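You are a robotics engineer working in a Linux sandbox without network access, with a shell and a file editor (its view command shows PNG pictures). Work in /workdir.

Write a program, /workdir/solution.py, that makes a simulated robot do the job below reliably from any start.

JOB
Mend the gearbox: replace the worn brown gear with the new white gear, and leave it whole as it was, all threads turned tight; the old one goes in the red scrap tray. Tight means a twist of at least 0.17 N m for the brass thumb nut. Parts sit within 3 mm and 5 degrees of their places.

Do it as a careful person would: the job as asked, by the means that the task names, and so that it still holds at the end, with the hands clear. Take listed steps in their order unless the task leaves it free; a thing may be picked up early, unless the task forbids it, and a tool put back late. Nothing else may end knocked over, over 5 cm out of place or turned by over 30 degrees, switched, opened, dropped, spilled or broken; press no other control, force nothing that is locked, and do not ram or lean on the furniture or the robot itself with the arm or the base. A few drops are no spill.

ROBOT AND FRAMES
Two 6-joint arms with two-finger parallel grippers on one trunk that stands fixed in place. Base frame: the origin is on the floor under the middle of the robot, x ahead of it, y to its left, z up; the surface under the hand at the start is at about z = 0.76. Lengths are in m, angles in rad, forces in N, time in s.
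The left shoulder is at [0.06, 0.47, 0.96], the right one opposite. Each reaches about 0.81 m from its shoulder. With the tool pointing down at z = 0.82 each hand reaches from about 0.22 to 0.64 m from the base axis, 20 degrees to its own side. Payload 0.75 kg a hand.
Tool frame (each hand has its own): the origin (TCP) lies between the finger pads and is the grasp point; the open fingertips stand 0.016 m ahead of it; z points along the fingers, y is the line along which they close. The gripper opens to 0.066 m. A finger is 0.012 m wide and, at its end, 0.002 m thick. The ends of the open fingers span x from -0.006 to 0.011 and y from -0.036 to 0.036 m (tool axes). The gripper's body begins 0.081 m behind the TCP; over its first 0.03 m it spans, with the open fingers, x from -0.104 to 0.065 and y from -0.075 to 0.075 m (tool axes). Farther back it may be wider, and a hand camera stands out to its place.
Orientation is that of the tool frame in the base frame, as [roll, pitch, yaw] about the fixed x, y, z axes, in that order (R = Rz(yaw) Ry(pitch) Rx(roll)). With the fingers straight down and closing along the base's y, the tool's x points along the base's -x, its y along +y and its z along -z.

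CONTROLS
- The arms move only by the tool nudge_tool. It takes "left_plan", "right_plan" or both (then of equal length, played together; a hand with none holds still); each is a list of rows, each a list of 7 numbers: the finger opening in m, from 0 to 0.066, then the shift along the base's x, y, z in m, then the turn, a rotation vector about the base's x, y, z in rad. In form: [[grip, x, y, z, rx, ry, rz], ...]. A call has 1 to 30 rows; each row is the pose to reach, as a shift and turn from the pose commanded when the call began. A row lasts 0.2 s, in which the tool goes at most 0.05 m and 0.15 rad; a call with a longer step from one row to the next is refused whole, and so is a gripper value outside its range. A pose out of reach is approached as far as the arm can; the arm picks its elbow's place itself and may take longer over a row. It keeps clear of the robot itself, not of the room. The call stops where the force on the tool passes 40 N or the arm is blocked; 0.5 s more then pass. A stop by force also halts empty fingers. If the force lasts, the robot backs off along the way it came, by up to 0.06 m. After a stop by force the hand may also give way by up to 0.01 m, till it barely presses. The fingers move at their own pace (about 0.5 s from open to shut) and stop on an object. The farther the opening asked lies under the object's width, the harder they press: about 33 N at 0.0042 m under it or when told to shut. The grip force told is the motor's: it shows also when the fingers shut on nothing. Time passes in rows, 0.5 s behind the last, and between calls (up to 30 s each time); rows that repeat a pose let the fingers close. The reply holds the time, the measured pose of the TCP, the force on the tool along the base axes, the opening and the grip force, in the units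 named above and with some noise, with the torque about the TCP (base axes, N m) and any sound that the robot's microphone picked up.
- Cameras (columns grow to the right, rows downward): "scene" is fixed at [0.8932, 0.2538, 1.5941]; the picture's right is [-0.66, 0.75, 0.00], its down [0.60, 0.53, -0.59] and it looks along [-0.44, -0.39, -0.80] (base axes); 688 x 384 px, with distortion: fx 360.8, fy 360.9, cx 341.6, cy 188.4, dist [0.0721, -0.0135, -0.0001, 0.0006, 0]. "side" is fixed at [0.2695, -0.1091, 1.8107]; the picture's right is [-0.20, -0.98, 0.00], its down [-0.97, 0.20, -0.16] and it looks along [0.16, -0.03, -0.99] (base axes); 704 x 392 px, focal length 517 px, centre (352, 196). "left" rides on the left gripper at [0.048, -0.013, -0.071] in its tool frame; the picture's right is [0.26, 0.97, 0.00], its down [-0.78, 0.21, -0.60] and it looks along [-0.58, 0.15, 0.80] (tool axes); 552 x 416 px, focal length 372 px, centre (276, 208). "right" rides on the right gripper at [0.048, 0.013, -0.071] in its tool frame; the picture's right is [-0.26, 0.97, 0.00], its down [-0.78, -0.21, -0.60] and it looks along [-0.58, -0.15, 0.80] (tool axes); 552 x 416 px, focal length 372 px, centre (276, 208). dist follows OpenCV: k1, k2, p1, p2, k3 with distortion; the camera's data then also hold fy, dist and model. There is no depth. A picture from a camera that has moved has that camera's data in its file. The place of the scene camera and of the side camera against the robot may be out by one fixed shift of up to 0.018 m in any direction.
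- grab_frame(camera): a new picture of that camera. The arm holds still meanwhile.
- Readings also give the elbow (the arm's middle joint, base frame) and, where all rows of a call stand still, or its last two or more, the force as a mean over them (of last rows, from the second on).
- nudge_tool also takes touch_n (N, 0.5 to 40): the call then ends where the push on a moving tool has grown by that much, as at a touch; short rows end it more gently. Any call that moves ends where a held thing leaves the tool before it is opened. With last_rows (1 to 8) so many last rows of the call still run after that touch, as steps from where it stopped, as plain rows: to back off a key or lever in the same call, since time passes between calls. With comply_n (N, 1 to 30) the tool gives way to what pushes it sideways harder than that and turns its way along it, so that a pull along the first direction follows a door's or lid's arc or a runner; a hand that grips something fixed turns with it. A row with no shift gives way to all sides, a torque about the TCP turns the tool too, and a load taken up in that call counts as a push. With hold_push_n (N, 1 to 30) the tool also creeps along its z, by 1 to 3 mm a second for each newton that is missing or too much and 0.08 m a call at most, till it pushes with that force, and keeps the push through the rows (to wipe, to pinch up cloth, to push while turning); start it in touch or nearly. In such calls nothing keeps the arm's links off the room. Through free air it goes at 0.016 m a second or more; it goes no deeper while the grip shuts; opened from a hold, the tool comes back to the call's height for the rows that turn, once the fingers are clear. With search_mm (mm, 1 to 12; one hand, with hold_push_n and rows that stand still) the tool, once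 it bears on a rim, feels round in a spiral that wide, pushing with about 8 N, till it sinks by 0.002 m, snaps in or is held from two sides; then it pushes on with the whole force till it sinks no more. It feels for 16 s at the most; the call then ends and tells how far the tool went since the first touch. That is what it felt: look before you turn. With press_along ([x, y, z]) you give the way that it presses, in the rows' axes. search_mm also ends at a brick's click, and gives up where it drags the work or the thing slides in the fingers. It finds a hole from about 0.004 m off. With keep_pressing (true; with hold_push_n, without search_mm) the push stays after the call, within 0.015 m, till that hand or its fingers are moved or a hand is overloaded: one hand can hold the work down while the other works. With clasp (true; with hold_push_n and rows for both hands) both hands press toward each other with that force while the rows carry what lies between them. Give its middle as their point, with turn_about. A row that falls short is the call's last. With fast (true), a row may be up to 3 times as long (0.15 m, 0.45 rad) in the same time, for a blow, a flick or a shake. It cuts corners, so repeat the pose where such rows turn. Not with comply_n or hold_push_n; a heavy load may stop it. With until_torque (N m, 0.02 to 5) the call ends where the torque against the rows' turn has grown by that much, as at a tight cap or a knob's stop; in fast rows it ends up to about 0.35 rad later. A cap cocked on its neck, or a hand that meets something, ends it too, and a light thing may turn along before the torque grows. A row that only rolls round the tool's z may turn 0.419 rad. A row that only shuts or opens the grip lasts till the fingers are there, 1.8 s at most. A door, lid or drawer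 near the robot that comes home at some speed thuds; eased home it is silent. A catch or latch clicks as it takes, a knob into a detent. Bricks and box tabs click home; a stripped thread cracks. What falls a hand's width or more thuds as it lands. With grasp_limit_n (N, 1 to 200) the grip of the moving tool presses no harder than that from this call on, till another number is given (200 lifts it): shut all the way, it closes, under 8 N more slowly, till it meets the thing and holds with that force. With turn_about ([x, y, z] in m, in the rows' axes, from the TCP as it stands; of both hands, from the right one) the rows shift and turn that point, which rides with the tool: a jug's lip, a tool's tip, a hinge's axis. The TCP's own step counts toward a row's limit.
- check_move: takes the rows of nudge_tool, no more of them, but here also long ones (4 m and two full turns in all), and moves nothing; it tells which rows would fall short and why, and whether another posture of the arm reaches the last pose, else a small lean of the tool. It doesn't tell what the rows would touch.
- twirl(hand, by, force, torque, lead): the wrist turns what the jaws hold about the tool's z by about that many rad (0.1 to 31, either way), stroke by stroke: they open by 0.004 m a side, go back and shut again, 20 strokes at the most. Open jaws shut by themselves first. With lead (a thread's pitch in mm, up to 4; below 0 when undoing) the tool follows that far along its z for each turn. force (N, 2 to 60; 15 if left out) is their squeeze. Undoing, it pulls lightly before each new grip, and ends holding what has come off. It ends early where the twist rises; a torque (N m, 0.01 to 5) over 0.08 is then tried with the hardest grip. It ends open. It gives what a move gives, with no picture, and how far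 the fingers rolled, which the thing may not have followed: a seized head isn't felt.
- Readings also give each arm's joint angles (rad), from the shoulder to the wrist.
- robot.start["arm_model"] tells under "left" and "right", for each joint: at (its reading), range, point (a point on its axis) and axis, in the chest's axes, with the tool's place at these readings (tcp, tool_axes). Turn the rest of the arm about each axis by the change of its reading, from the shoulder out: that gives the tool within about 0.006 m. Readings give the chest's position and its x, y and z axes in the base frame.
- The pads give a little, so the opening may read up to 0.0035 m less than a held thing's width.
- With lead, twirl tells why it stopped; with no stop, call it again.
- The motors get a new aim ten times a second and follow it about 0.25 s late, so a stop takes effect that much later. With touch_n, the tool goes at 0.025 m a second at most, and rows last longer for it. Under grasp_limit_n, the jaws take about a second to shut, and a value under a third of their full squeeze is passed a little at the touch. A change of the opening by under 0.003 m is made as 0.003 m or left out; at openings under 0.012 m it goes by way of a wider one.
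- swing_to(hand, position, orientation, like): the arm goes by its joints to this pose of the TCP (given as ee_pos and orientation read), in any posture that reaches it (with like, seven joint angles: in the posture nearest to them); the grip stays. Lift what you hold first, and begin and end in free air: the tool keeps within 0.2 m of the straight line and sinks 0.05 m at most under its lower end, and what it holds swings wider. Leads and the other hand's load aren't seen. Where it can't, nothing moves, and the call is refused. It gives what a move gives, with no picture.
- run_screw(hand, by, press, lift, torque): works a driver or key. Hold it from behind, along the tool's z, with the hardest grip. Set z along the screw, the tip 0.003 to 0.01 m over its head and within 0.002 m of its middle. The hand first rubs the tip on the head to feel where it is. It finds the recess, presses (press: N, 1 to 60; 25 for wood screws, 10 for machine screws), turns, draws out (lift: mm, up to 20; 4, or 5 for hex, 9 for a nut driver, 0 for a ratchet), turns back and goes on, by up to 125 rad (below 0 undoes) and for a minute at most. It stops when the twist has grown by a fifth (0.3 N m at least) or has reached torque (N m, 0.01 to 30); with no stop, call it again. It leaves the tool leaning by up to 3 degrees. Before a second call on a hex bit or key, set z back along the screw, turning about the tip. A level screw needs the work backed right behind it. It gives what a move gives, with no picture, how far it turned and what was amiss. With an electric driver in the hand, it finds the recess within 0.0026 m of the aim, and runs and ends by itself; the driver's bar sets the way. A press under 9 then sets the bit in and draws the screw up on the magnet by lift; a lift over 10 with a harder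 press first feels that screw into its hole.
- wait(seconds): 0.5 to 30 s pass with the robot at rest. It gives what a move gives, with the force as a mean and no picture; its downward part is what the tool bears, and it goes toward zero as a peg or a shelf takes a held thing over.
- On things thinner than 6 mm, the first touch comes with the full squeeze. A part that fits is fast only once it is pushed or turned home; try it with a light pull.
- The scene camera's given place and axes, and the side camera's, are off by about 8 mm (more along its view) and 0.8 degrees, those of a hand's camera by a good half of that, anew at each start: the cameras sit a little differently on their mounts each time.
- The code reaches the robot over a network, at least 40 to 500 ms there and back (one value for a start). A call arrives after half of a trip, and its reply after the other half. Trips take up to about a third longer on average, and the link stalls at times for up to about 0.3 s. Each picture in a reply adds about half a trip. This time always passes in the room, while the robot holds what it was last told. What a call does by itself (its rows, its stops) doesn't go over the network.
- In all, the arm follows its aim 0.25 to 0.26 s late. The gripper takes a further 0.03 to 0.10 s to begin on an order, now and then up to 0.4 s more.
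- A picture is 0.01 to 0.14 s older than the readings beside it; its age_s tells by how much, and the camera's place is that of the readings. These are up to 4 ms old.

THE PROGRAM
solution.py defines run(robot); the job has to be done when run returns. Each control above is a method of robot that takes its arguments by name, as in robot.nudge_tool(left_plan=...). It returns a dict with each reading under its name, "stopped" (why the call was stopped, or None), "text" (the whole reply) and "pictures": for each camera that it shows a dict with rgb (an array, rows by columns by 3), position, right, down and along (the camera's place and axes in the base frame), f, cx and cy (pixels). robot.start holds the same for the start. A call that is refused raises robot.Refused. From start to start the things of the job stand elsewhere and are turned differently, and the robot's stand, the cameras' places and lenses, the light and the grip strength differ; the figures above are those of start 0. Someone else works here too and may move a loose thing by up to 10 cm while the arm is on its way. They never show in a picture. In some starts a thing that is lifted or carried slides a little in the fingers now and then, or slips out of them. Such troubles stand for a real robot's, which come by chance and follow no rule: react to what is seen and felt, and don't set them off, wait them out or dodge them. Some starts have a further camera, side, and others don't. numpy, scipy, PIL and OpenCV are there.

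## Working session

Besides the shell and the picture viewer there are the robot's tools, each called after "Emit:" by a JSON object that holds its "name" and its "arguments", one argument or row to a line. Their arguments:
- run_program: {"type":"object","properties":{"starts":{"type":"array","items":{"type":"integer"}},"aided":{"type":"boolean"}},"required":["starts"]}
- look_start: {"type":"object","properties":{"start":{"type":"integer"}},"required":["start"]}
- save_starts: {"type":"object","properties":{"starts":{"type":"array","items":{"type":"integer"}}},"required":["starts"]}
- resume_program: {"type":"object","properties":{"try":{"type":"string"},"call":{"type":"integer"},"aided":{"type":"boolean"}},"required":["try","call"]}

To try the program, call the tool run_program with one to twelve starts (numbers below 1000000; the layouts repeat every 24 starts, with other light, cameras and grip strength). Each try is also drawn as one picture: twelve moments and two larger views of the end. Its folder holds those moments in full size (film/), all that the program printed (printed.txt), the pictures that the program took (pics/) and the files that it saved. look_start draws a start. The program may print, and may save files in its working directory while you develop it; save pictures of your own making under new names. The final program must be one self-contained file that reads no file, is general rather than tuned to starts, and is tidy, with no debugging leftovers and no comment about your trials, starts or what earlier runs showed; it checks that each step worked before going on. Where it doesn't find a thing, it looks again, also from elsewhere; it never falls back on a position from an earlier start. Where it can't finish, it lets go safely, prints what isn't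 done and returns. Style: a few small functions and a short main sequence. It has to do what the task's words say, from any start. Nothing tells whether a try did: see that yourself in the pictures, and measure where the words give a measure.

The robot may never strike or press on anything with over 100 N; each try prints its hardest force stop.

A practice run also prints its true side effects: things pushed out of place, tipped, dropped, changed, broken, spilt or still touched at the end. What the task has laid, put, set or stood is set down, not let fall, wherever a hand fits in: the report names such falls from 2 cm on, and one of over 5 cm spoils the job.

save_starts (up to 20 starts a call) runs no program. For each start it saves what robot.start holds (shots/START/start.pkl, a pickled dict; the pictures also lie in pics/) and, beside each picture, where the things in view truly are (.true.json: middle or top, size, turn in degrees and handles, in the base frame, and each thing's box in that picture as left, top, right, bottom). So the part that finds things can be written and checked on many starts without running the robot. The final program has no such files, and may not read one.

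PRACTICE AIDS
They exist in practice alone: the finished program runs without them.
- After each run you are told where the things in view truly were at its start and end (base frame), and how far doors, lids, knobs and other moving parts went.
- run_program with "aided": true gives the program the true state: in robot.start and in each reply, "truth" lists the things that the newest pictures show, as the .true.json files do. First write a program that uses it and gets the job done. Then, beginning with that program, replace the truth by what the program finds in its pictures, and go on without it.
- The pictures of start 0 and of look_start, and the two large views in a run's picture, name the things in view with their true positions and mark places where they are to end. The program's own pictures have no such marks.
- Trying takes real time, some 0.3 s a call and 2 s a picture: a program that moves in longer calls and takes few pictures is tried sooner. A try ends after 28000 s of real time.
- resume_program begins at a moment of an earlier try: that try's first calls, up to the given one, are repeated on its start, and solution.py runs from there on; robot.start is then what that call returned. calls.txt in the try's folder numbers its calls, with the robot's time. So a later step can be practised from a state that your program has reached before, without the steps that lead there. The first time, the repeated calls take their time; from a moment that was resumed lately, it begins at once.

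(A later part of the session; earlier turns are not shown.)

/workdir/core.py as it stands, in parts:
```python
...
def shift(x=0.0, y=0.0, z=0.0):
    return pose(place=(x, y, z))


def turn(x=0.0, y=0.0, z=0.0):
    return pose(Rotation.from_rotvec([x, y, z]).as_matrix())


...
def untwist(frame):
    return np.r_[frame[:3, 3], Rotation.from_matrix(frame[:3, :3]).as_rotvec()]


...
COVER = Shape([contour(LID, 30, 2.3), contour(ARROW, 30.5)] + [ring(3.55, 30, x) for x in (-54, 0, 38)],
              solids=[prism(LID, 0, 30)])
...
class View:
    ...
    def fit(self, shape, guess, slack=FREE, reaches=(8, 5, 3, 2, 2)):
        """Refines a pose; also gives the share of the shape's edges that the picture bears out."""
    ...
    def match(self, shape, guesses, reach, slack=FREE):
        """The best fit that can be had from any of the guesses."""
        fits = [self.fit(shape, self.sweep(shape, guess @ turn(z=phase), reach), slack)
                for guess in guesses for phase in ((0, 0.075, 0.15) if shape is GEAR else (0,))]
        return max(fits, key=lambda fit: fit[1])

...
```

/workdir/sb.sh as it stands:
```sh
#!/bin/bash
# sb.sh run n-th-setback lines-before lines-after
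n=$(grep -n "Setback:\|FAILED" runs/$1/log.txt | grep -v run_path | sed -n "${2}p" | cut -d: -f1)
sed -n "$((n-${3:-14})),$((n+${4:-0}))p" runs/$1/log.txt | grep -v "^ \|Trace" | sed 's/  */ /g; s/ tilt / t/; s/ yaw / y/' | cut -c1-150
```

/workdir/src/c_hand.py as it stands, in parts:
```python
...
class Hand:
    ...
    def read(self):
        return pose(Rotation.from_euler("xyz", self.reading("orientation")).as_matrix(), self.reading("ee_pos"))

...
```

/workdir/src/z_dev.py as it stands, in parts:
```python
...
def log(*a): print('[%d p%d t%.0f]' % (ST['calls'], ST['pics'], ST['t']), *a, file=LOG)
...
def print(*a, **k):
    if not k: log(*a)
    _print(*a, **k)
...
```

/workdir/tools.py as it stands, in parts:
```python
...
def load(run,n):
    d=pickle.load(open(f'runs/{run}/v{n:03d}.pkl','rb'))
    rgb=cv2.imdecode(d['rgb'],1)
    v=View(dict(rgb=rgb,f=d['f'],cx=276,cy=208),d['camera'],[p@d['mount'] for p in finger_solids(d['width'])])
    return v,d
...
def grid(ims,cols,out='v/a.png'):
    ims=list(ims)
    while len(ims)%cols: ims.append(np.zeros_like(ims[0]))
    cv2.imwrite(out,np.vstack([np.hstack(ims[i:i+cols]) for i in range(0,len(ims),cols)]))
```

Emit:
{"name": "run_program", "arguments": {
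  "starts": [11,12,13,14,15,16,17,19,20,21,22,23],
  "aided": true
}}

```text
start 11: the program ran to its end; ended at 878 s after 485 calls; force stops 0; side effects: none; picture: runs/025_start11/film.png
truly, at the start (base frame, m): motor on its service plate middle [0.494, -0.148, 0.818], turned -87.0 degrees; new white gear middle [0.321, 0.156, 0.779], turned 26.0 degrees; gearbox cover middle [0.476, -0.084, 0.831], turned -87.0 degrees; brass thumb nut middle [0.474, -0.038, 0.855], turned -87.0 degrees; brass thumb nut middle [0.478, -0.13, 0.855], turned -87.0 degrees; pull knob middle [0.476, -0.092, 0.877], turned -87.0 degrees; red scrap tray top [0.338, -0.197, 0.764], turned -83.0 degrees; service board middle [0.423, 0.175, 0.768], turned -73.0 degrees; red scrap tray middle [0.338, -0.197, 0.774], turned -83.0 degrees; leaflet middle [0.743, 0.081, 0.893], turned -94.0 degrees
truly, at the end (base frame, m): motor on its service plate middle [0.492, -0.148, 0.818], turned -87.0 degrees; new white gear middle [0.474, -0.093, 0.818], turned 52.0 degrees; gearbox cover middle [0.473, -0.085, 0.834], turned -87.0 degrees; brass thumb nut middle [0.332, -0.326, 0.769], turned 133.0 degrees; brass thumb nut middle [0.528, -0.403, 0.769], turned -142.0 degrees; pull knob middle [0.397, -0.377, 0.773], turned -166.0 degrees; worn brown gear middle [0.339, -0.198, 0.774], turned -122.0 degrees; red scrap tray top [0.338, -0.197, 0.764], turned -83.0 degrees; test block lid middle [0.572, 0.45, 0.79], turned to -0.0 degrees (shut 0.0, open 100.0); new white capacitor middle [0.531, 0.687, 0.769], turned -70.0 degrees; quick-connect test block middle [0.58, 0.45, 0.781], turned -90.0 degrees; red scrap tray middle [0.338, -0.197, 0.774], turned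 -83.0 degrees; new black capacitor middle [0.603, 0.719, 0.769], turned -20.0 degrees; meter test key middle [0.558, 0.8, 0.798], slid to -0.0 (shut 0.0, open 0.002)
truly, parts that move: test block lid turns from 0 (shut) to 100 (open) degrees: -0 at the start, -0 to -0 on the way, -0 at the end; meter test key slides from 0 (shut) to 2 (open) mm: -0 at the start, -0 to -0 on the way, -0 at the end; upper loop-side guard clip turns from 0 (shut) to 80 (open) degrees: 80 at the start, 80 to 80 on the way, 80 at the end; fan head turns from 0 (shut) to 35 (open) degrees: 0.1 at the start, 0.1 to 0.1 on the way, 0.1 at the end
Setback: the cover is not in its place
FAILED in step 10 Unfinished("the cover can't be found")

start 12: the program ran to its end; ended at 1181 s after 680 calls; force stops 0; side effects: none; picture: runs/025_start12/film.png
truly, at the start (base frame, m): motor on its service plate middle [0.47, -0.226, 0.818], turned -89.0 degrees; new white gear middle [0.406, 0.092, 0.779], turned 161.0 degrees; gearbox cover middle [0.455, -0.161, 0.831], turned -89.0 degrees; brass thumb nut middle [0.454, -0.115, 0.855], turned -89.0 degrees; brass thumb nut middle [0.455, -0.207, 0.855], turned -89.0 degrees; pull knob middle [0.455, -0.169, 0.877], turned -89.0 degrees; red scrap tray top [0.332, -0.271, 0.764], turned -93.0 degrees; service board middle [0.44, 0.104, 0.768], turned -91.0 degrees; red scrap tray middle [0.332, -0.271, 0.774], turned -93.0 degrees
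truly, at the end (base frame, m): motor on its service plate middle [0.467, -0.225, 0.818], turned -88.0 degrees; new white gear middle [0.45, -0.168, 0.818], turned 163.0 degrees; gearbox cover middle [0.45, -0.16, 0.831], turned -87.0 degrees; brass thumb nut middle [0.448, -0.115, 0.855], turned -60.0 degrees; brass thumb nut middle [0.452, -0.207, 0.855], turned -75.0 degrees; pull knob middle [0.45, -0.169, 0.877], turned -88.0 degrees; worn brown gear middle [0.335, -0.271, 0.774], turned 178.0 degrees; red scrap tray top [0.332, -0.271, 0.764], turned -93.0 degrees; red scrap tray middle [0.332, -0.271, 0.774], turned -93.0 degrees; test block lid middle [0.573, 0.35, 0.79], turned to -0.0 degrees (shut 0.0, open 100.0); quick-connect test block middle [0.58, 0.35, 0.781], turned -90.0 degrees
truly, parts that move: test block lid turns from 0 (shut) to 100 (open) degrees: -0 at the start, -0 to -0 on the way, -0 at the end; meter test key slides from 0 (shut) to 2 (open) mm: -0 at the start, -0 to -0 on the way, -0 at the end; upper loop-side guard clip turns from 0 (shut) to 80 (open) degrees: 80 at the start, 80 to 80 on the way, 80 at the end; fan head turns from 0 (shut) to 35 (open) degrees: 0.1 at the start, 0.1 to 0.1 on the way, 0.1 at the end; fan tilt joint turns from 0 (shut) to 25 (open) degrees: -0 at the start, -0 to -0 on the way, -0 at the end
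Setback: the cover is not in its place
DONE real 1905

start 13: the program ran to its end; ended at 1593 s after 779 calls; force stops 0; side effects: none; picture: runs/025_start13/film.png
truly, at the start (base frame, m): motor on its service plate middle [0.499, -0.137, 0.818], turned -91.0 degrees; new white gear middle [0.36, 0.166, 0.779], turned -78.0 degrees; gearbox cover middle [0.485, -0.072, 0.831], turned -91.0 degrees; brass thumb nut middle [0.486, -0.026, 0.855], turned -91.0 degrees; brass thumb nut middle [0.485, -0.118, 0.855], turned -91.0 degrees; pull knob middle [0.485, -0.08, 0.877], turned -91.0 degrees; red scrap tray top [0.329, -0.214, 0.764], turned -103.0 degrees; red scrap tray middle [0.329, -0.214, 0.774], turned -103.0 degrees; service board middle [0.391, 0.225, 0.768], turned -92.0 degrees
truly, at the end (base frame, m): motor on its service plate middle [0.497, -0.137, 0.818], turned -90.0 degrees; new white gear middle [0.482, -0.08, 0.818], turned -75.0 degrees; gearbox cover middle [0.483, -0.071, 0.831], turned -90.0 degrees; brass thumb nut middle [0.482, -0.026, 0.855], turned -172.0 degrees; brass thumb nut middle [0.482, -0.118, 0.855], turned -120.0 degrees; pull knob middle [0.482, -0.08, 0.877], turned -90.0 degrees; worn brown gear middle [0.328, -0.213, 0.774], turned -137.0 degrees; red scrap tray top [0.329, -0.214, 0.764], turned -103.0 degrees; test block lid middle [0.573, 0.45, 0.79], turned to -0.0 degrees (shut 0.0, open 100.0); quick-connect test block middle [0.58, 0.45, 0.781], turned -90.0 degrees; red scrap tray middle [0.329, -0.214, 0.774], turned -103.0 degrees; service board middle [0.391, 0.225, 0.768], turned -92.0 degrees; new black capacitor middle [0.603, 0.719, 0.769], turned -20.0 degrees
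truly, parts that move: test block lid turns from 0 (shut) to 100 (open) degrees: -0 at the start, -0 to -0 on the way, -0 at the end; meter test key slides from 0 (shut) to 2 (open) mm: -0 at the start, -0 to -0 on the way, -0 at the end; upper loop-side guard clip turns from 0 (shut) to 80 (open) degrees: 80 at the start, 80 to 80 on the way, 80 at the end; fan head turns from 0 (shut) to 35 (open) degrees: 0.1 at the start, 0.1 to 0.1 on the way, 0.1 at the end; lower loop-side guard clip turns from 0 (shut) to 80 (open) degrees: 80 at the start, 80 to 80 on the way, 80 at the end; fan tilt joint turns from 0 (shut) to 25 (open) degrees: -0 at the start, -0 to -0 on the way, -0 at the end
Setback: the cover is not in its place
DONE real 2645

start 14: the program ran to its end; ended at 1667 s after 767 calls; force stops 0; side effects: none; picture: runs/025_start14/film.png
truly, at the start (base frame, m): motor on its service plate middle [0.515, -0.221, 0.818], turned -90.0 degrees; new white gear middle [0.422, 0.098, 0.779], turned -149.0 degrees; gearbox cover middle [0.5, -0.156, 0.831], turned -90.0 degrees; brass thumb nut middle [0.5, -0.11, 0.855], turned -90.0 degrees; brass thumb nut middle [0.5, -0.202, 0.855], turned -90.0 degrees; pull knob middle [0.5, -0.164, 0.877], turned -90.0 degrees; red scrap tray top [0.354, -0.227, 0.764], turned -95.0 degrees; service board middle [0.428, 0.174, 0.768], turned -97.0 degrees; red scrap tray middle [0.354, -0.227, 0.774], turned -95.0 degrees
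truly, at the end (base frame, m): motor on its service plate middle [0.51, -0.221, 0.818], turned -87.0 degrees; new white gear middle [0.493, -0.165, 0.818], turned -143.0 degrees; gearbox cover middle [0.493, -0.157, 0.831], turned -88.0 degrees; brass thumb nut middle [0.49, -0.111, 0.855], turned -148.0 degrees; brass thumb nut middle [0.494, -0.203, 0.855], turned -146.0 degrees; pull knob middle [0.493, -0.165, 0.877], turned -88.0 degrees; worn brown gear middle [0.353, -0.226, 0.774], turned -143.0 degrees; red scrap tray top [0.354, -0.227, 0.764], turned -95.0 degrees; test block lid middle [0.572, 0.4, 0.79], turned to -0.0 degrees (shut 0.0, open 100.0); quick-connect test block middle [0.58, 0.4, 0.781], turned -90.0 degrees; red scrap tray middle [0.354, -0.227, 0.774], turned -95.0 degrees
truly, parts that move: test block lid turns from 0 (shut) to 100 (open) degrees: -0 at the start, -0 to -0 on the way, -0 at the end; meter test key slides from 0 (shut) to 2 (open) mm: -0 at the start, -0 to -0 on the way, -0 at the end; upper loop-side guard clip turns from 0 (shut) to 80 (open) degrees: 80 at the start, 80 to 80 on the way, 80 at the end; fan head turns from 0 (shut) to 35 (open) degrees: 0.1 at the start, 0.1 to 0.1 on the way, 0.1 at the end; fan tilt joint turns from 0 (shut) to 25 (open) degrees: -0 at the start, -0 to -0 on the way, -0 at the end; fan rotor turns from 0 (shut) to 360 (open) degrees: -0.1 at the start, -0.1 to -0.1 on the way, -0.1 at the end
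Setback: the collar is not where it was
Setback: the cover is not in its place
DONE real 2643

start 15: the program ran to its end; ended at 1275 s after 739 calls; force stops 0; side effects: none; picture: runs/025_start15/film.png
truly, at the start (base frame, m): motor on its service plate middle [0.541, -0.209, 0.818], turned -100.0 degrees; new white gear middle [0.339, 0.099, 0.779], turned -57.0 degrees; gearbox cover middle [0.538, -0.143, 0.831], turned -100.0 degrees; brass thumb nut middle [0.546, -0.097, 0.855], turned -100.0 degrees; brass thumb nut middle [0.529, -0.188, 0.855], turned -100.0 degrees; pull knob middle [0.536, -0.15, 0.877], turned -100.0 degrees; red scrap tray top [0.382, -0.256, 0.764], turned -94.0 degrees; red scrap tray middle [0.382, -0.256, 0.774], turned -94.0 degrees; service board middle [0.451, 0.174, 0.768], turned -84.0 degrees
truly, at the end (base frame, m): motor on its service plate middle [0.539, -0.208, 0.818], turned -99.0 degrees; new white gear middle [0.533, -0.15, 0.818], turned -52.0 degrees; gearbox cover middle [0.534, -0.141, 0.831], turned -99.0 degrees; brass thumb nut middle [0.541, -0.096, 0.855], turned -110.0 degrees; brass thumb nut middle [0.527, -0.187, 0.855], turned -144.0 degrees; pull knob middle [0.533, -0.15, 0.877], turned -99.0 degrees; worn brown gear middle [0.388, -0.254, 0.774], turned -174.0 degrees; red scrap tray top [0.382, -0.256, 0.764], turned -94.0 degrees; red scrap tray middle [0.382, -0.256, 0.774], turned -94.0 degrees; new white capacitor middle [0.581, 0.637, 0.769], turned -70.0 degrees; test block lid middle [0.622, 0.4, 0.79], turned to -0.0 degrees (shut 0.0, open 100.0); quick-connect test block middle [0.63, 0.4, 0.781], turned -90.0 degrees
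truly, parts that move: test block lid turns from 0 (shut) to 100 (open) degrees: -0 at the start, -0 to -0 on the way, -0 at the end; meter test key slides from 0 (shut) to 2 (open) mm: -0 at the start, -0 to -0 on the way, -0 at the end; upper loop-side guard clip turns from 0 (shut) to 80 (open) degrees: 80 at the start, 80 to 80 on the way, 80 at the end; fan head turns from 0 (shut) to 35 (open) degrees: 0.1 at the start, 0.1 to 0.1 on the way, 0.1 at the end; lower loop-side guard clip turns from 0 (shut) to 80 (open) degrees: 80 at the start, 80 to 80 on the way, 80 at the end
Setback: the new gear is not where it was
DONE real 2026

start 16: the program ran to its end; ended at 1329 s after 776 calls; force stops 0; side effects: none; picture: runs/025_start16/film.png
truly, at the start (base frame, m): motor on its service plate middle [0.508, -0.168, 0.818], turned -88.0 degrees; new white gear middle [0.446, 0.109, 0.779], turned 137.0 degrees; gearbox cover middle [0.49, -0.104, 0.831], turned -88.0 degrees; brass thumb nut middle [0.488, -0.058, 0.855], turned -88.0 degrees; brass thumb nut middle [0.492, -0.15, 0.855], turned -88.0 degrees; pull knob middle [0.49, -0.112, 0.877], turned -88.0 degrees; red scrap tray top [0.31, -0.186, 0.764], turned -87.0 degrees; service board middle [0.4, 0.192, 0.768], turned -74.0 degrees; red scrap tray middle [0.31, -0.186, 0.774], turned -87.0 degrees
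truly, at the end (base frame, m): motor on its service plate middle [0.505, -0.168, 0.818], turned -86.0 degrees; new white gear middle [0.486, -0.112, 0.818], turned 139.0 degrees; gearbox cover middle [0.486, -0.103, 0.831], turned -86.0 degrees; brass thumb nut middle [0.482, -0.058, 0.855], turned -174.0 degrees; brass thumb nut middle [0.489, -0.15, 0.855], turned -116.0 degrees; pull knob middle [0.486, -0.112, 0.877], turned -86.0 degrees; worn brown gear middle [0.31, -0.182, 0.774], turned -136.0 degrees; red scrap tray top [0.31, -0.186, 0.764], turned -87.0 degrees; test block lid middle [0.573, 0.45, 0.79], turned to -0.0 degrees (shut 0.0, open 100.0); quick-connect test block middle [0.58, 0.45, 0.781], turned -90.0 degrees; red scrap tray middle [0.31, -0.186, 0.774], turned -87.0 degrees; service board middle [0.4, 0.192, 0.768], turned -74.0 degrees
truly, parts that move: test block lid turns from 0 (shut) to 100 (open) degrees: -0 at the start, -0 to -0 on the way, -0 at the end; meter test key slides from 0 (shut) to 2 (open) mm: -0 at the start, -0 to -0 on the way, -0 at the end; upper loop-side guard clip turns from 0 (shut) to 80 (open) degrees: 80 at the start, 80 to 80 on the way, 80 at the end; fan head turns from 0 (shut) to 35 (open) degrees: 0.1 at the start, 0.1 to 0.1 on the way, 0.1 at the end; fan tilt joint turns from 0 (shut) to 25 (open) degrees: -0 at the start, -0 to -0 on the way, -0 at the end; lower loop-side guard clip turns from 0 (shut) to 80 (open) degrees: 80 at the start, 80 to 80 on the way, 80 at the end
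Setback: the cover is not in its place
DONE real 2208

start 17: the program ran to its end; ended at 1189 s after 657 calls; force stops 0; side effects: none; picture: runs/025_start17/film.png
truly, at the start (base frame, m): motor on its service plate middle [0.491, -0.205, 0.818], turned -97.0 degrees; new white gear middle [0.3, 0.041, 0.779], turned -168.0 degrees; gearbox cover middle [0.484, -0.139, 0.831], turned -97.0 degrees; brass thumb nut middle [0.49, -0.093, 0.855], turned -97.0 degrees; brass thumb nut middle [0.478, -0.184, 0.855], turned -97.0 degrees; pull knob middle [0.483, -0.147, 0.877], turned -97.0 degrees; red scrap tray top [0.31, -0.302, 0.764], turned -98.0 degrees; service board middle [0.406, 0.097, 0.768], turned -76.0 degrees; red scrap tray middle [0.31, -0.302, 0.774], turned -98.0 degrees
truly, at the end (base frame, m): motor on its service plate middle [0.489, -0.204, 0.818], turned -96.0 degrees; new white gear middle [0.48, -0.146, 0.818], turned -153.0 degrees; gearbox cover middle [0.482, -0.138, 0.831], turned -96.0 degrees; brass thumb nut middle [0.486, -0.092, 0.855], turned -166.0 degrees; brass thumb nut middle [0.476, -0.184, 0.855], turned -124.0 degrees; pull knob middle [0.48, -0.146, 0.877], turned -97.0 degrees; worn brown gear middle [0.316, -0.301, 0.774], turned -162.0 degrees; red scrap tray top [0.31, -0.302, 0.764], turned -98.0 degrees; new white capacitor middle [0.531, 0.587, 0.769], turned -70.0 degrees; red scrap tray middle [0.31, -0.302, 0.774], turned -98.0 degrees; test block lid middle [0.572, 0.35, 0.79], turned to -0.0 degrees (shut 0.0, open 100.0); new black capacitor middle [0.603, 0.619, 0.769], turned -20.0 degrees; quick-connect test block middle [0.58, 0.35, 0.781], turned -90.0 degrees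; insulating tape middle [0.52, 0.8, 0.769], turned -90.0 degrees
truly, parts that move: test block lid turns from 0 (shut) to 100 (open) degrees: -0 at the start, -0 to -0 on the way, -0 at the end; meter test key slides from 0 (shut) to 2 (open) mm: -0 at the start, -0 to -0 on the way, -0 at the end; fan head turns from 0 (shut) to 35 (open) degrees: 0.1 at the start, 0.1 to 0.1 on the way, 0.1 at the end; fan rotor turns from 0 (shut) to 360 (open) degrees: -0.1 at the start, -0.1 to -0.1 on the way, -0.1 at the end
DONE real 1858

start 19: the program ran to its end; ended at 1467 s after 757 calls; force stops 0; side effects: none; picture: runs/025_start19/film.png
truly, at the start (base frame, m): motor on its service plate middle [0.508, 0.096, 0.818], turned -90.0 degrees; new white gear middle [0.369, 0.363, 0.779], turned 91.0 degrees; gearbox cover middle [0.493, 0.161, 0.831], turned -90.0 degrees; brass thumb nut middle [0.493, 0.207, 0.855], turned -90.0 degrees; brass thumb nut middle [0.493, 0.115, 0.855], turned -90.0 degrees; pull knob middle [0.493, 0.153, 0.877], turned -90.0 degrees; red scrap tray top [0.337, -0.004, 0.764], turned -96.0 degrees; red scrap tray middle [0.337, -0.004, 0.774], turned -96.0 degrees
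truly, at the end (base frame, m): motor on its service plate middle [0.504, 0.098, 0.818], turned -88.0 degrees; new white gear middle [0.487, 0.155, 0.818], turned 24.0 degrees; gearbox cover middle [0.486, 0.163, 0.831], turned -88.0 degrees; brass thumb nut middle [0.485, 0.209, 0.855], turned -173.0 degrees; brass thumb nut middle [0.488, 0.117, 0.855], turned -59.0 degrees; pull knob middle [0.487, 0.155, 0.877], turned -73.0 degrees; red scrap tray top [0.337, -0.004, 0.764], turned -96.0 degrees; service board middle [0.425, 0.41, 0.768], turned -78.0 degrees; test block lid middle [0.573, 0.65, 0.79], turned to -0.0 degrees (shut 0.0, open 100.0); quick-connect test block middle [0.58, 0.65, 0.781], turned -90.0 degrees
truly, parts that move: test block lid turns from 0 (shut) to 100 (open) degrees: -0 at the start, -0 to -0 on the way, -0 at the end; upper loop-side guard clip turns from 0 (shut) to 80 (open) degrees: 80 at the start, 80 to 80 on the way, 80 at the end; fan head turns from 0 (shut) to 35 (open) degrees: 0.1 at the start, 0.1 to 0.1 on the way, 0.1 at the end; lower loop-side guard clip turns from 0 (shut) to 80 (open) degrees: 80 at the start, 80 to 80 on the way, 80 at the end; fan rotor turns from 0 (shut) to 360 (open) degrees: -0.1 at the start, -0.1 to -0.1 on the way, -0.1 at the end
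Setback: the thumb nut doesn't go on
Setback: the thumb nut slipped out of the fingers
DONE real 2430

start 20: the program ran to its end; ended at 1751 s after 867 calls; force stops 0; side effects: none; picture: runs/025_start20/film.png
truly, at the start (base frame, m): motor on its service plate middle [0.483, -0.132, 0.818], turned -98.0 degrees; new white gear middle [0.48, 0.12, 0.779], turned 40.0 degrees; gearbox cover middle [0.477, -0.065, 0.831], turned -98.0 degrees; brass thumb nut middle [0.483, -0.02, 0.855], turned -98.0 degrees; brass thumb nut middle [0.47, -0.111, 0.855], turned -98.0 degrees; pull knob middle [0.476, -0.073, 0.877], turned -98.0 degrees; red scrap tray top [0.318, -0.195, 0.764], turned -82.0 degrees; service board middle [0.444, 0.22, 0.768], turned -93.0 degrees; red scrap tray middle [0.318, -0.195, 0.774], turned -82.0 degrees; leaflet middle [0.709, 0.145, 0.893], turned -83.0 degrees; upper loop-side guard clip middle [0.783, -0.173, 1.06], turned to 80.0 degrees (shut 0.0, open 80.0)
truly, at the end (base frame, m): motor on its service plate middle [0.48, -0.131, 0.818], turned -97.0 degrees; new white gear middle [0.472, -0.073, 0.818], turned 35.0 degrees; gearbox cover middle [0.473, -0.065, 0.831], turned -97.0 degrees; brass thumb nut middle [0.478, -0.019, 0.855], turned 128.0 degrees; brass thumb nut middle [0.467, -0.11, 0.855], turned -127.0 degrees; pull knob middle [0.472, -0.073, 0.877], turned -96.0 degrees; worn brown gear middle [0.318, -0.194, 0.774], turned -137.0 degrees; red scrap tray top [0.318, -0.195, 0.764], turned -82.0 degrees; test block lid middle [0.572, 0.45, 0.79], turned to -0.0 degrees (shut 0.0, open 100.0); new white capacitor middle [0.531, 0.687, 0.769], turned -70.0 degrees; quick-connect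 test block middle [0.58, 0.45, 0.781], turned -90.0 degrees; red scrap tray middle [0.318, -0.195, 0.774], turned -82.0 degrees; service board middle [0.444, 0.22, 0.768], turned -93.0 degrees; new black capacitor middle [0.603, 0.719, 0.769], turned -20.0 degrees; meter test key middle [0.558, 0.8, 0.798], slid to -0.0 (shut 0.0, open 0.002)
truly, parts that move: upper loop-side guard clip turns from 0 (shut) to 80 (open) degrees: 80 at the start, 80 to 80 on the way, 80 at the end; test block lid turns from 0 (shut) to 100 (open) degrees: -0 at the start, -0 to -0 on the way, -0 at the end; meter test key slides from 0 (shut) to 2 (open) mm: -0 at the start, -0 to -0 on the way, -0 at the end; fan head turns from 0 (shut) to 35 (open) degrees: 0.1 at the start, 0.1 to 0.1 on the way, 0.1 at the end; lower loop-side guard clip turns from 0 (shut) to 80 (open) degrees: 80 at the start, 80 to 80 on the way, 80 at the end; fan tilt joint turns from 0 (shut) to 25 (open) degrees: -0 at the start, -0 to -0 on the way, -0 at the end
Setback: the cover is not in its place
DONE real 2901

start 21: the program ran to its end; ended at 1038 s after 530 calls; force stops 0; side effects: none; picture: runs/025_start21/film.png
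truly, at the start (base frame, m): motor on its service plate middle [0.49, -0.12, 0.818], turned -84.0 degrees; new white gear middle [0.35, 0.236, 0.779], turned 67.0 degrees; gearbox cover middle [0.469, -0.056, 0.831], turned -84.0 degrees; brass thumb nut middle [0.464, -0.011, 0.855], turned -84.0 degrees; brass thumb nut middle [0.474, -0.102, 0.855], turned -84.0 degrees; pull knob middle [0.47, -0.064, 0.877], turned -84.0 degrees; red scrap tray top [0.321, -0.131, 0.764], turned -92.0 degrees; red scrap tray middle [0.321, -0.131, 0.774], turned -92.0 degrees; service board middle [0.413, 0.231, 0.768], turned -101.0 degrees
truly, at the end (base frame, m): motor on its service plate middle [0.49, -0.12, 0.818], turned -84.0 degrees; new white gear middle [0.47, -0.064, 0.818], turned 75.0 degrees; gearbox cover middle [0.468, -0.056, 0.831], turned -84.0 degrees; brass thumb nut middle [0.406, -0.361, 0.771], turned 166.0 degrees; brass thumb nut middle [0.356, -0.299, 0.769], turned -93.0 degrees; pull knob middle [0.491, -0.377, 0.773], turned -167.0 degrees; worn brown gear middle [0.322, -0.129, 0.774], turned -131.0 degrees; red scrap tray top [0.321, -0.131, 0.764], turned -92.0 degrees; test block lid middle [0.572, 0.55, 0.79], turned to -0.0 degrees (shut 0.0, open 100.0); green screwdriver middle [0.832, -0.602, 0.774], turned 11.0 degrees; quick-connect test block middle [0.58, 0.55, 0.781], turned -90.0 degrees; drift punch middle [0.73, -0.809, 0.768], turned -168.0 degrees; yellow wire offcut middle [0.738, -0.832, 0.764]; flat file middle [0.805, -0.672, 0.764], turned 9.0 degrees; service board middle [0.413, 0.231, 0.768], turned -101.0 degrees; red wire offcut middle [0.744, -0.834, 0.763]
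truly, parts that move: test block lid turns from 0 (shut) to 100 (open) degrees: -0 at the start, -0 to -0 on the way, -0 at the end; upper loop-side guard clip turns from 0 (shut) to 80 (open) degrees: 80 at the start, 80 to 80 on the way, 80 at the end; fan head turns from 0 (shut) to 35 (open) degrees: 0.1 at the start, 0.1 to 0.1 on the way, 0.1 at the end; meter test key slides from 0 (shut) to 2 (open) mm: -0 at the start, -0 to -0 on the way, -0 at the end
Setback: the thumb nut doesn't go on
FAILED in step 11 Unfinished("the thumb nut can't be found")

start 22: the program ran to its end; ended at 1220 s after 691 calls; force stops 0; side effects: none; picture: runs/025_start22/film.png
truly, at the start (base frame, m): motor on its service plate middle [0.478, 0.017, 0.818], turned -83.0 degrees; new white gear middle [0.29, 0.351, 0.779], turned 110.0 degrees; gearbox cover middle [0.455, 0.08, 0.831], turned -83.0 degrees; brass thumb nut middle [0.45, 0.126, 0.855], turned -83.0 degrees; brass thumb nut middle [0.461, 0.034, 0.855], turned -83.0 degrees; pull knob middle [0.456, 0.072, 0.877], turned -83.0 degrees; red scrap tray top [0.305, 0.009, 0.764], turned -86.0 degrees; red scrap tray middle [0.305, 0.009, 0.774], turned -86.0 degrees; service board middle [0.4, 0.428, 0.768], turned -81.0 degrees; leaflet middle [0.711, 0.333, 0.893], turned -93.0 degrees
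truly, at the end (base frame, m): motor on its service plate middle [0.477, 0.018, 0.818], turned -83.0 degrees; new white gear middle [0.455, 0.073, 0.818], turned 57.0 degrees; gearbox cover middle [0.453, 0.081, 0.831], turned -82.0 degrees; brass thumb nut middle [0.448, 0.126, 0.855], turned -107.0 degrees; brass thumb nut middle [0.46, 0.035, 0.855], turned -168.0 degrees; pull knob middle [0.455, 0.073, 0.877], turned -82.0 degrees; worn brown gear middle [0.308, 0.009, 0.774], turned -61.0 degrees; red scrap tray top [0.305, 0.009, 0.764], turned -86.0 degrees; service board middle [0.4, 0.428, 0.768], turned -81.0 degrees; test block lid middle [0.573, 0.65, 0.79], turned to -0.0 degrees (shut 0.0, open 100.0); quick-connect test block middle [0.58, 0.65, 0.781], turned -90.0 degrees
truly, parts that move: test block lid turns from 0 (shut) to 100 (open) degrees: -0 at the start, -0 to -0 on the way, -0 at the end; upper loop-side guard clip turns from 0 (shut) to 80 (open) degrees: 80 at the start, 80 to 80 on the way, 80 at the end; fan head turns from 0 (shut) to 35 (open) degrees: 0.1 at the start, 0.1 to 0.1 on the way, 0.1 at the end; lower loop-side guard clip turns from 0 (shut) to 80 (open) degrees: 80 at the start, 80 to 80 on the way, 80 at the end
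DONE real 1956

start 23: the program ran to its end; ended at 1640 s after 864 calls; force stops 0; side effects: none; picture: runs/025_start23/film.png
truly, at the start (base frame, m): motor on its service plate middle [0.484, -0.131, 0.818], turned -98.0 degrees; new white gear middle [0.295, 0.192, 0.776], turned -70.0 degrees; gearbox cover middle [0.479, -0.065, 0.831], turned -98.0 degrees; brass thumb nut middle [0.485, -0.019, 0.855], turned -98.0 degrees; brass thumb nut middle [0.472, -0.11, 0.855], turned -98.0 degrees; pull knob middle [0.477, -0.073, 0.877], turned -98.0 degrees; red scrap tray top [0.319, -0.143, 0.764], turned -89.0 degrees; red scrap tray middle [0.319, -0.143, 0.774], turned -89.0 degrees; service board middle [0.431, 0.201, 0.768], turned -86.0 degrees; upper loop-side guard clip middle [0.783, -0.123, 1.06], turned to 80.0 degrees (shut 0.0, open 80.0)
truly, at the end (base frame, m): motor on its service plate middle [0.482, -0.13, 0.818], turned -97.0 degrees; new white gear middle [0.473, -0.072, 0.818], turned -65.0 degrees; gearbox cover middle [0.474, -0.064, 0.831], turned -97.0 degrees; brass thumb nut middle [0.48, -0.018, 0.855], turned -151.0 degrees; brass thumb nut middle [0.469, -0.11, 0.855], turned -168.0 degrees; pull knob middle [0.473, -0.072, 0.877], turned -98.0 degrees; worn brown gear middle [0.323, -0.141, 0.774], turned -138.0 degrees; red scrap tray top [0.319, -0.143, 0.764], turned -89.0 degrees; test block lid middle [0.572, 0.5, 0.79], turned to -0.0 degrees (shut 0.0, open 100.0); quick-connect test block middle [0.58, 0.5, 0.781], turned -90.0 degrees; service board middle [0.431, 0.201, 0.768], turned -86.0 degrees
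truly, parts that move: upper loop-side guard clip turns from 0 (shut) to 80 (open) degrees: 80 at the start, 80 to 80 on the way, 80 at the end; test block lid turns from 0 (shut) to 100 (open) degrees: -0 at the start, -0 to -0 on the way, -0 at the end; fan head turns from 0 (shut) to 35 (open) degrees: 0.1 at the start, 0.1 to 0.1 on the way, 0.1 at the end; fan tilt joint turns from 0 (shut) to 25 (open) degrees: -0 at the start, -0 to -0 on the way, -0 at the end; lower loop-side guard clip turns from 0 (shut) to 80 (open) degrees: 80 at the start, 80 to 80 on the way, 80 at the end
Setback: the cover is not in its place
DONE real 2521
```

```bash
cd /workdir && cat > /tmp/cv.py <<'E'
import pickle,re,glob
for s in (11,12,13,14,15,16,17,19,20,21,22,23):
    run=f'runs/025_start{s}'; L=open(run+'/log.txt').read().split('\n')
    a=[i for i,l in enumerate(L) if 'STEP 10' in l][0]; b=([i for i,l in enumerate(L) if 'STEP 11' in l]+[len(L)])[0]
    out=[]
    for l in L[a:b]:
        m=re.match(r'\[(\d+) p(\d+) t\d+\]\s+ON PIN cover (.*)',l)
        if m:
            d=pickle.load(open(f'{run}/v{int(m[2]):03d}.pkl','rb')); t=[t for t in d['truth'] if 'cover' in t['name']]
            out.append('p%s %s true %s'%(m[2],re.sub(' +',' ',m[3]),t and (t[0]['centre'][2],t[0]['tilt'])))
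    print(s,' | '.join(out))
E
python /tmp/cv.py; ./sb.sh 025_start11 1 16 8 | cut -c1-125
```

```text
11 p125 [ -0.57 -0.2 -27.77] 0.44 true (0.834, 3) | p127 [ 0. -0.3 -29.68] 0.62 true (0.834, 3)
12 p117 [ -1.09 0.08 -27.83] 0.50 true (0.834, 3) | p119 [ 0.99 0.46 -28.78] 0.69 true (0.834, 3) | p125 [ -0.08 0.35 -30.15] 0.82 true (0.831, 0)
13 p130 [ -0.28 0.3 -30.04] 0.50 true (0.834, 3) | p132 [ 1.21 -0.33 -29.06] 0.75 true (0.834, 3) | p138 [ -1.34 0.83 -31.57] 0.85 true (0.831, 0)
14 p133 [ 0.61 0.6 -29.56] 0.59 true (0.834, 3) | p135 [ 0.27 0.9 -28.97] 0.72 true (0.834, 3) | p140 [ -1.49 0.84 -32. ] 0.84 true (0.831, 0)
15 p139 [ -1.46 -0.02 -31.69] 0.86 true (0.831, 0)
16 p142 [ -0.25 0.18 -27.61] 0.56 true (0.834, 3) | p144 [ 0.37 0.25 -28.74] 0.73 true (0.834, 3) | p150 [ -1.32 0.5 -31.79] 0.82 true (0.831, 0)
17 p118 [ -0.65 0.83 -32.14] 0.82 true (0.831, 0)
19 p117 [ -0.54 -0.64 -30.54] 0.80 true (0.831, 0)
20 p139 [ -0.83 -0.62 -29.76] 0.47 true (0.834, 3) | p141 [ 1.05 -0.21 -28.65] 0.76 true (0.834, 3) | p146 [ -1.48 0.7 -31.89] 0.85 true (0.831, 0)
21 p126 [ -1.07 0.14 -31.88] 0.83 true (0.831, 0)
22 p125 [ -0.42 -0.37 -29.95] 0.89 true (0.831, 0)
23 p141 [ -0.3 0.42 -27.7 ] 0.50 true (0.834, 3) | p143 [ 0.46 0.47 -29.07] 0.74 true (0.834, 3) | p149 [ -1.05 -0.14 -31.86] 0.83 true (0.831, 0)
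[403 p121 t702] settle miss [-1.1 -1.2 -3.9] r G [ 8.3 -1.3 45.4] z[ 0.1 -0.6] F[3.7 4.1 1.9] w55.2
[404 p122 t702] fit COVER 0.64 at [469.6 -92.7 857.3] t0.6 y-86.0
[404 p122 t702] hold [ 0.96 -0.09 31.75] t[-0.18 -0.04]
[405 p122 t705] settle miss [0. 0.2 1.9] r G [ 7. -0.1 39.1] z[-0.2 0.2] F[1.5 2. 2.3] w55.2
[406 p123 t705] fit COVER 0.69 at [471.2 -91.1 851. ] t0.2 y-86.3
[406 p123 t705] hold [ 0.96 -0.09 31.76] t[-0.18 -0.03]
[407 p123 t708] settle miss [-0.5 -0.2 -0.4] r G [ 7.3 -0.6 36.8] z[-0.2 0.1] F[0.3 1. 1. ] w55.2
[408 p124 t708] fit COVER 0.72 at [470.7 -91.5 848.7] t0.1 y-86.3
[408 p124 t708] hold [ 0.96 -0.11 31.76] t[-0.18 0. ]
[409 p124 t711] line miss [-0.7 -0.6 -4.3] r G [ 7.7 -0.8 22.4] z[-0. -0.2] F[-0.7 -1.4 1.7] w55.2
[410 p124 t713] line miss [-0.5 -0.5 5.5] r G [ 7.6 -0.7 5.2] z[-0. -0.3] F[ 1.5 1.3 10.9] w55.2
[411 p124 t715] grip r G [ 7.9 -0.5 5.4] z[ 0.1 -0.2] F[ 0.3 -0.7 -0.7] w65.9 ff 0.1
[412 p124 t719] line miss [ -1.1 -0.3 -14.7] r G [ 8.1 -1.6 30.8] z[ 0.6 -1.1] F[-0.4 0.5 -4.4] w65.9
[413 p125 t719] track box 0.84 at [470.5 -83.4 844. ] t0.1 y-86.5
[413 p125 t719] match COVER 0.44 at [470.8 -90.9 816.2] t0.1 y-85.7
[413 p125 t719] ON PIN cover [ -0.57 -0.2 -27.77] 0.44
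[413 p125 t719] Setback: the cover is not in its place
[414 p125 t720] grip r G [ 7.6 -1. 31.9] z[ 0.6 -1. ] F[-1.2 0.5 -4.4] w65.9 ff 0.1
[415 p125 t723] line miss [1.7 1.6 3.2] r G [ 6.1 0.8 75. ] z[ 0.4 -0.7] F[-0.7 -1.8 -5.4] w65.9
[417 p126 t726] track box 0.86 at [469.7 -83.9 843.8] t0.1 y-86.5
[419 p127 t729] track box 0.84 at [470.3 -84.2 845.4] t0.4 y-86.3
[419 p127 t729] match COVER 0.62 at [470.5 -92.2 815.7] t0.2 y-86.4
[419 p127 t729] ON PIN cover [ 0. -0.3 -29.68] 0.62
[421 p128 t732] match COVER 0.72 at [632. -75.2 756.4] t1.1 y-93.5
[421 p128 t732] match COVER 0.34 at [571. -76.5 761. ] t1.5 y-83.4
```

```bash
cd /workdir && cat > /tmp/cv2.py <<'E'
import sys; sys.path.insert(0,'/workdir')
from tools import *
ims=[]
for s,n in ((11,126),(12,118),(13,131),(14,134),(16,143),(20,140),(23,142)):
    v,d=load(f'025_start{s}',n); B=d['box']
    best=max((v.fit(COVER,B@shift(.008,0,-.027)@turn(y=a),np.array([.002,.002,.004,.03,.03,.02])) for a in (-.05,0,.05)),key=lambda f:f[1])
    u=untwist(inv(B)@best[0]); print(s,u[:3]*1000,np.degrees(u[3:]),'%.2f'%best[1])
    if s in (11,13): ims.append(cv2.resize(v.rgb[:,:,::-1],None,fx=1.5,fy=1.5))
for n in (124,127):
    v,d=load('025_start11',n); ims.append(cv2.resize(v.rgb[:,:,::-1],None,fx=1.5,fy=1.5))
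grid(ims,2)
E
python /tmp/cv2.py; for s in 12 13 15 17 19 22; do echo == $s; sed -n '/STEP 10/,/STEP 11/p' runs/025_start$s/log.txt | grep -B3 "grip . G.*w6[56]" | grep "line\|w6[56]" | sed 's/  */ /g' | cut -c1-120 | head -9; done
```

```text
== 12
[367 p116 t624] line miss [0.6 0.3 0.2] r G [ 9.4 0.5 24.1] z[ 0.1 -0.3] F[-0.4 0.5 1.8] w55.0
[368 p116 t626] line miss [ 0.2 -0.2 5.8] r G [9.9 0.1 2.7] z[ 0.1 -0. ] F[ 0.7 0.3 14.7] w55.0
[369 p116 t628] grip r G [10. 0.4 2.9] z[0.3 0.2] F[4. 2.4 0.5] w65.9 ff 0.0
[372 p117 t633] grip r G [ 9.9 0.1 28.9] z[ 0.5 -0.3] F[ 1.3 1.1 -5.6] w65.9 ff 0.1
[389 p124 t660] line miss [0.9 0.7 4.2] r G [ 8.4 0.9 -0.6] z[-2.8 -0.1] F[ 8.1 7.6 -1.8] w55.0
[390 p124 t661] grip r G [ 8.4 2.8 -0.4] z[-3.4 0.4] F[ 8.1 6.6 -3.3] w65.9 ff 0.2
== 13
[433 p129 t846] line miss [ 0.2 -0.7 0.2] r G [10.8 0.1 25.4] z[-5.3 -0.1] F[0.9 0.1 2.3] w55.2
[434 p129 t849] line miss [0.3 0. 5.8] r G [10. 0.2 4. ] z[-5.4 -0.2] F[-2.7 -1. 9.2] w55.2
[435 p129 t851] grip r G [10.7 -0.5 4.2] z[-5.2 -0.4] F[-7.7 -7. -0.7] w65.9 ff 0.0
[438 p130 t856] grip r G [ 8.8 -0.4 30.7] z[-5.1 -0.7] F[ 1.8 1. -3. ] w65.9 ff 0.0
[456 p137 t889] line miss [1.4 1.8 5.1] r G [8.7 1.4 3.6] z[-9.1 0.6] F[12.9 11.1 -0.7] w55.2
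[457 p137 t890] grip r G [8. 2.2 7.3] z[-9.5 1.1] F[13.6 11.3 -2.4] w65.9 ff 0.0
== 15
[440 p138 t753] line miss [-0.1 0.4 3. ] r G [ 7.9 -0.2 31.3] z[-7.6 -0.1] F[1.5 1.8 3.1] w55.1
[441 p138 t755] line miss [-0.5 0.5 2.5] r G [ 7.9 -0.6 3.8] z[-8. -0.5] F[-0.9 0.4 6.9] w55.1
[442 p138 t757] grip r G [ 8.4 -0.5 1.2] z[-7.8 -0.5] F[2.4 1.8 4. ] w66.0 ff 0.1
== 17
[371 p117 t669] line miss [-1. 0. -2.] r G [ 9.3 -1.1 23.3] z[ 0.5 -0.5] F[-7.1 -6.2 0.4] w55.2
[372 p117 t672] line miss [-0.3 -0.1 2.2] r G [ 9.4 -0.4 0.5] z[ 0.4 -0.7] F[2.3 2. 7.9] w55.2
[373 p117 t673] grip r G [ 9.9 0.5 -1.6] z[ 0.4 -0.7] F[2.9 2.8 3. ] w66.0 ff 0.0
== 19
[377 p116 t713] line miss [-0.5 -0.1 -0.3] l G [ 8.7 -0.7 29.2] z[-0.1 0.3] F[ 2. -0.7 2.1] w55.3
[378 p116 t716] line miss [-0.4 1. 2. ] l G [ 7.6 -0.7 4.4] z[-0.1 0.1] F[ 5.2 -3.2 9.6] w55.3
[379 p116 t718] grip l G [ 6.9 -0.3 0.7] z[-0.4 0.1] F[ 0.5 -0.9 3.6] w66.0 ff 0.0
== 22
[387 p124 t671] line miss [-0. -0.6 2.4] l G [ 4.8 -0.2 25.5] z[ 0.3 -0.7] F[ 0.6 -0.6 3.2] w55.2
[388 p124 t674] line miss [-0.7 0.1 1.7] l G [ 4.1 -0.8 -2.2] z[ 0.5 -0.6] F[ 7.3 -6.6 9.4] w55.2
[389 p124 t675] grip l G [ 3.5 -0.9 -4.3] z[ 0.2 -0.6] F[-2.4 3.7 2.4] w66.0 ff 0.0Traceback (most recent call last):
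  File "/tmp/cv2.py", line 2, in <module>
    from tools import *
  File "/workdir/tools.py", line 1, in <module>
    import pickle,cv2,numpy as np
  File "/tmp/cv2.py", line 5, in <module>
    v,d=load(f'025_start{s}',n); B=d['box']
        ^^^^
NameError: name 'load' is not defined. Did you mean: 'float'?
```

View /workdir/v/a.png

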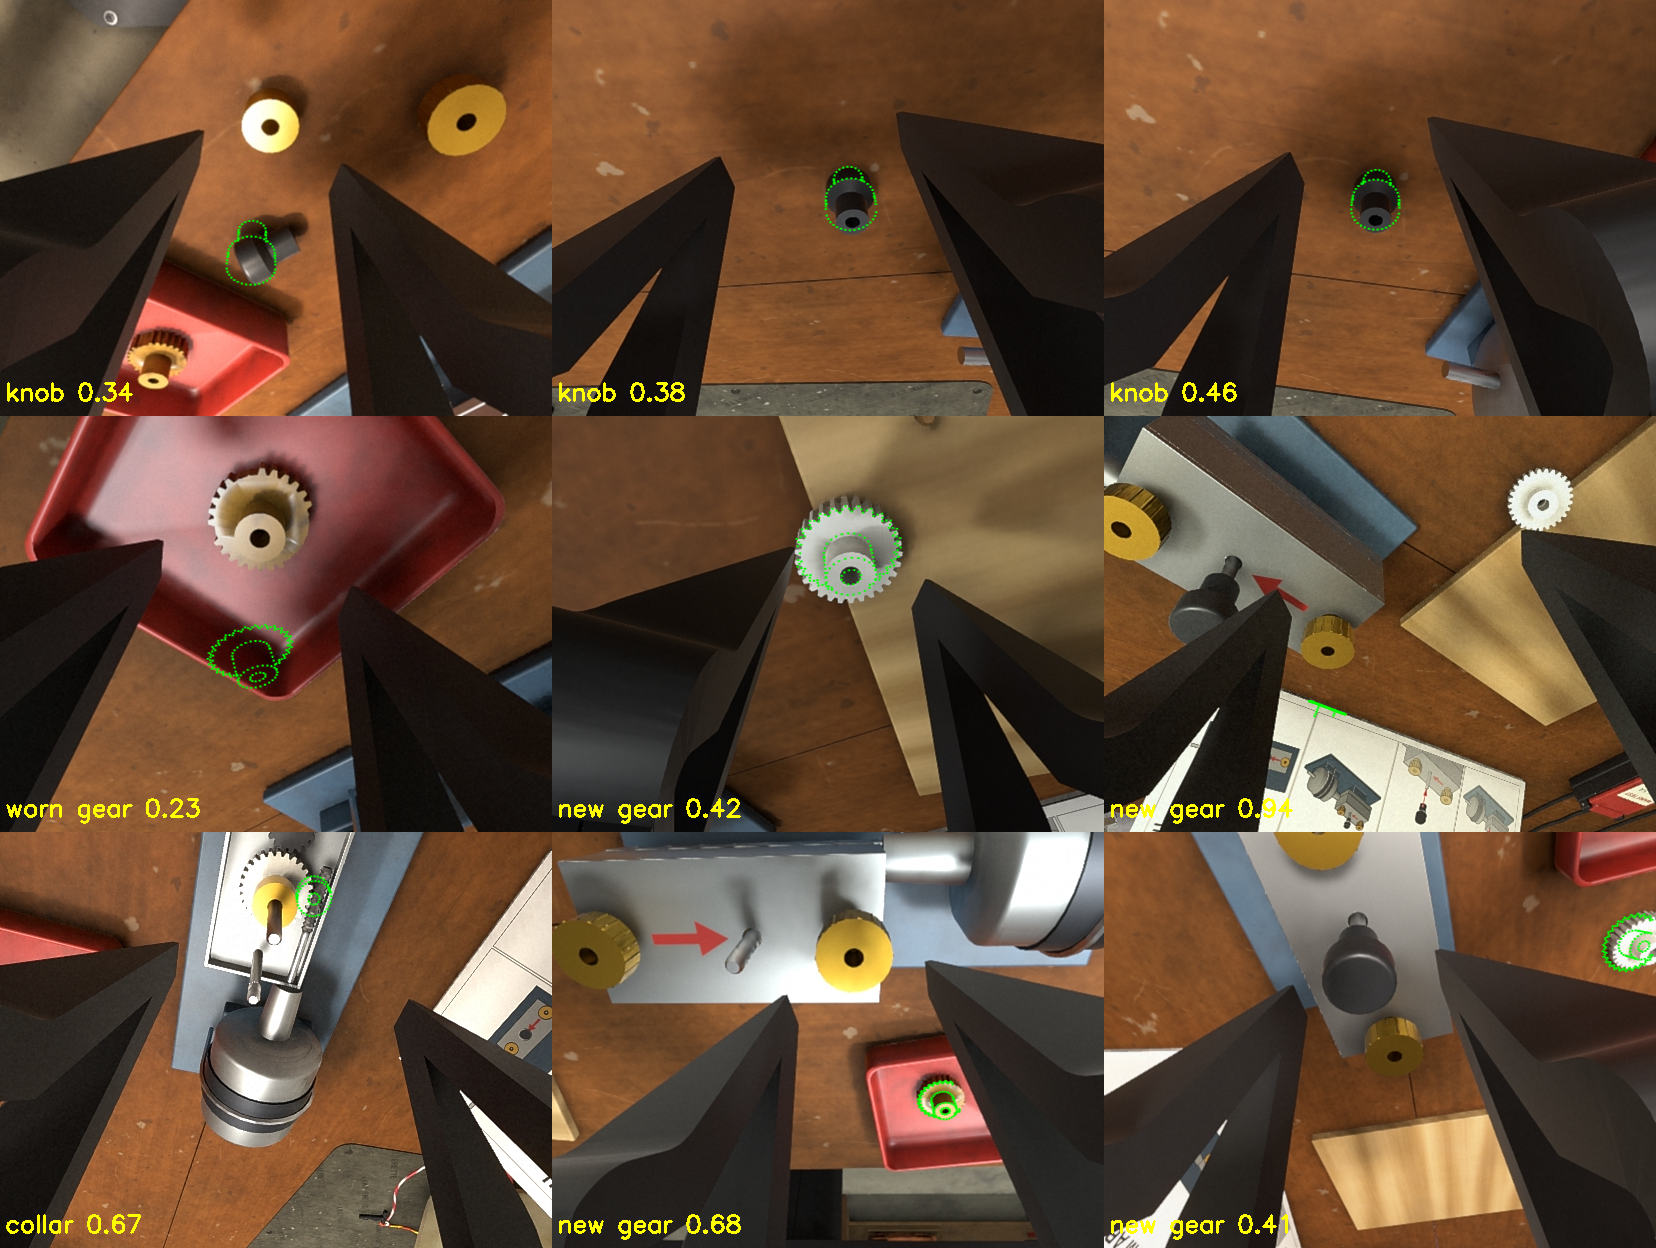

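```bash
cd /workdir && mv /tmp/cv2.py /tmp/cover_tilt.py && rm -rf /tmp/__pycache__ && python /tmp/cover_tilt.py
```

```text
11 [  9.05  -1.44 -27.06] [-0.22 -2.71 -0.2 ] 0.90
12 [  8.18  -0.26 -28.72] [-0.04 -2.86  0.03] 0.92
13 [  8.47  -0.77 -28.59] [ 0.32 -3.06 -0.07] 0.91
14 [  7.62   0.14 -28.47] [ 0.22 -2.75 -0.12] 0.91
16 [  8.77  -0.49 -27.03] [ 0.15 -2.77  0.01] 0.91
20 [  8.83  -0.45 -28.52] [ 0.14 -2.61  0.15] 0.92
23 [  9.3   0.4 -25.9] [ 0.58 -2.63 -0.26] 0.86
```

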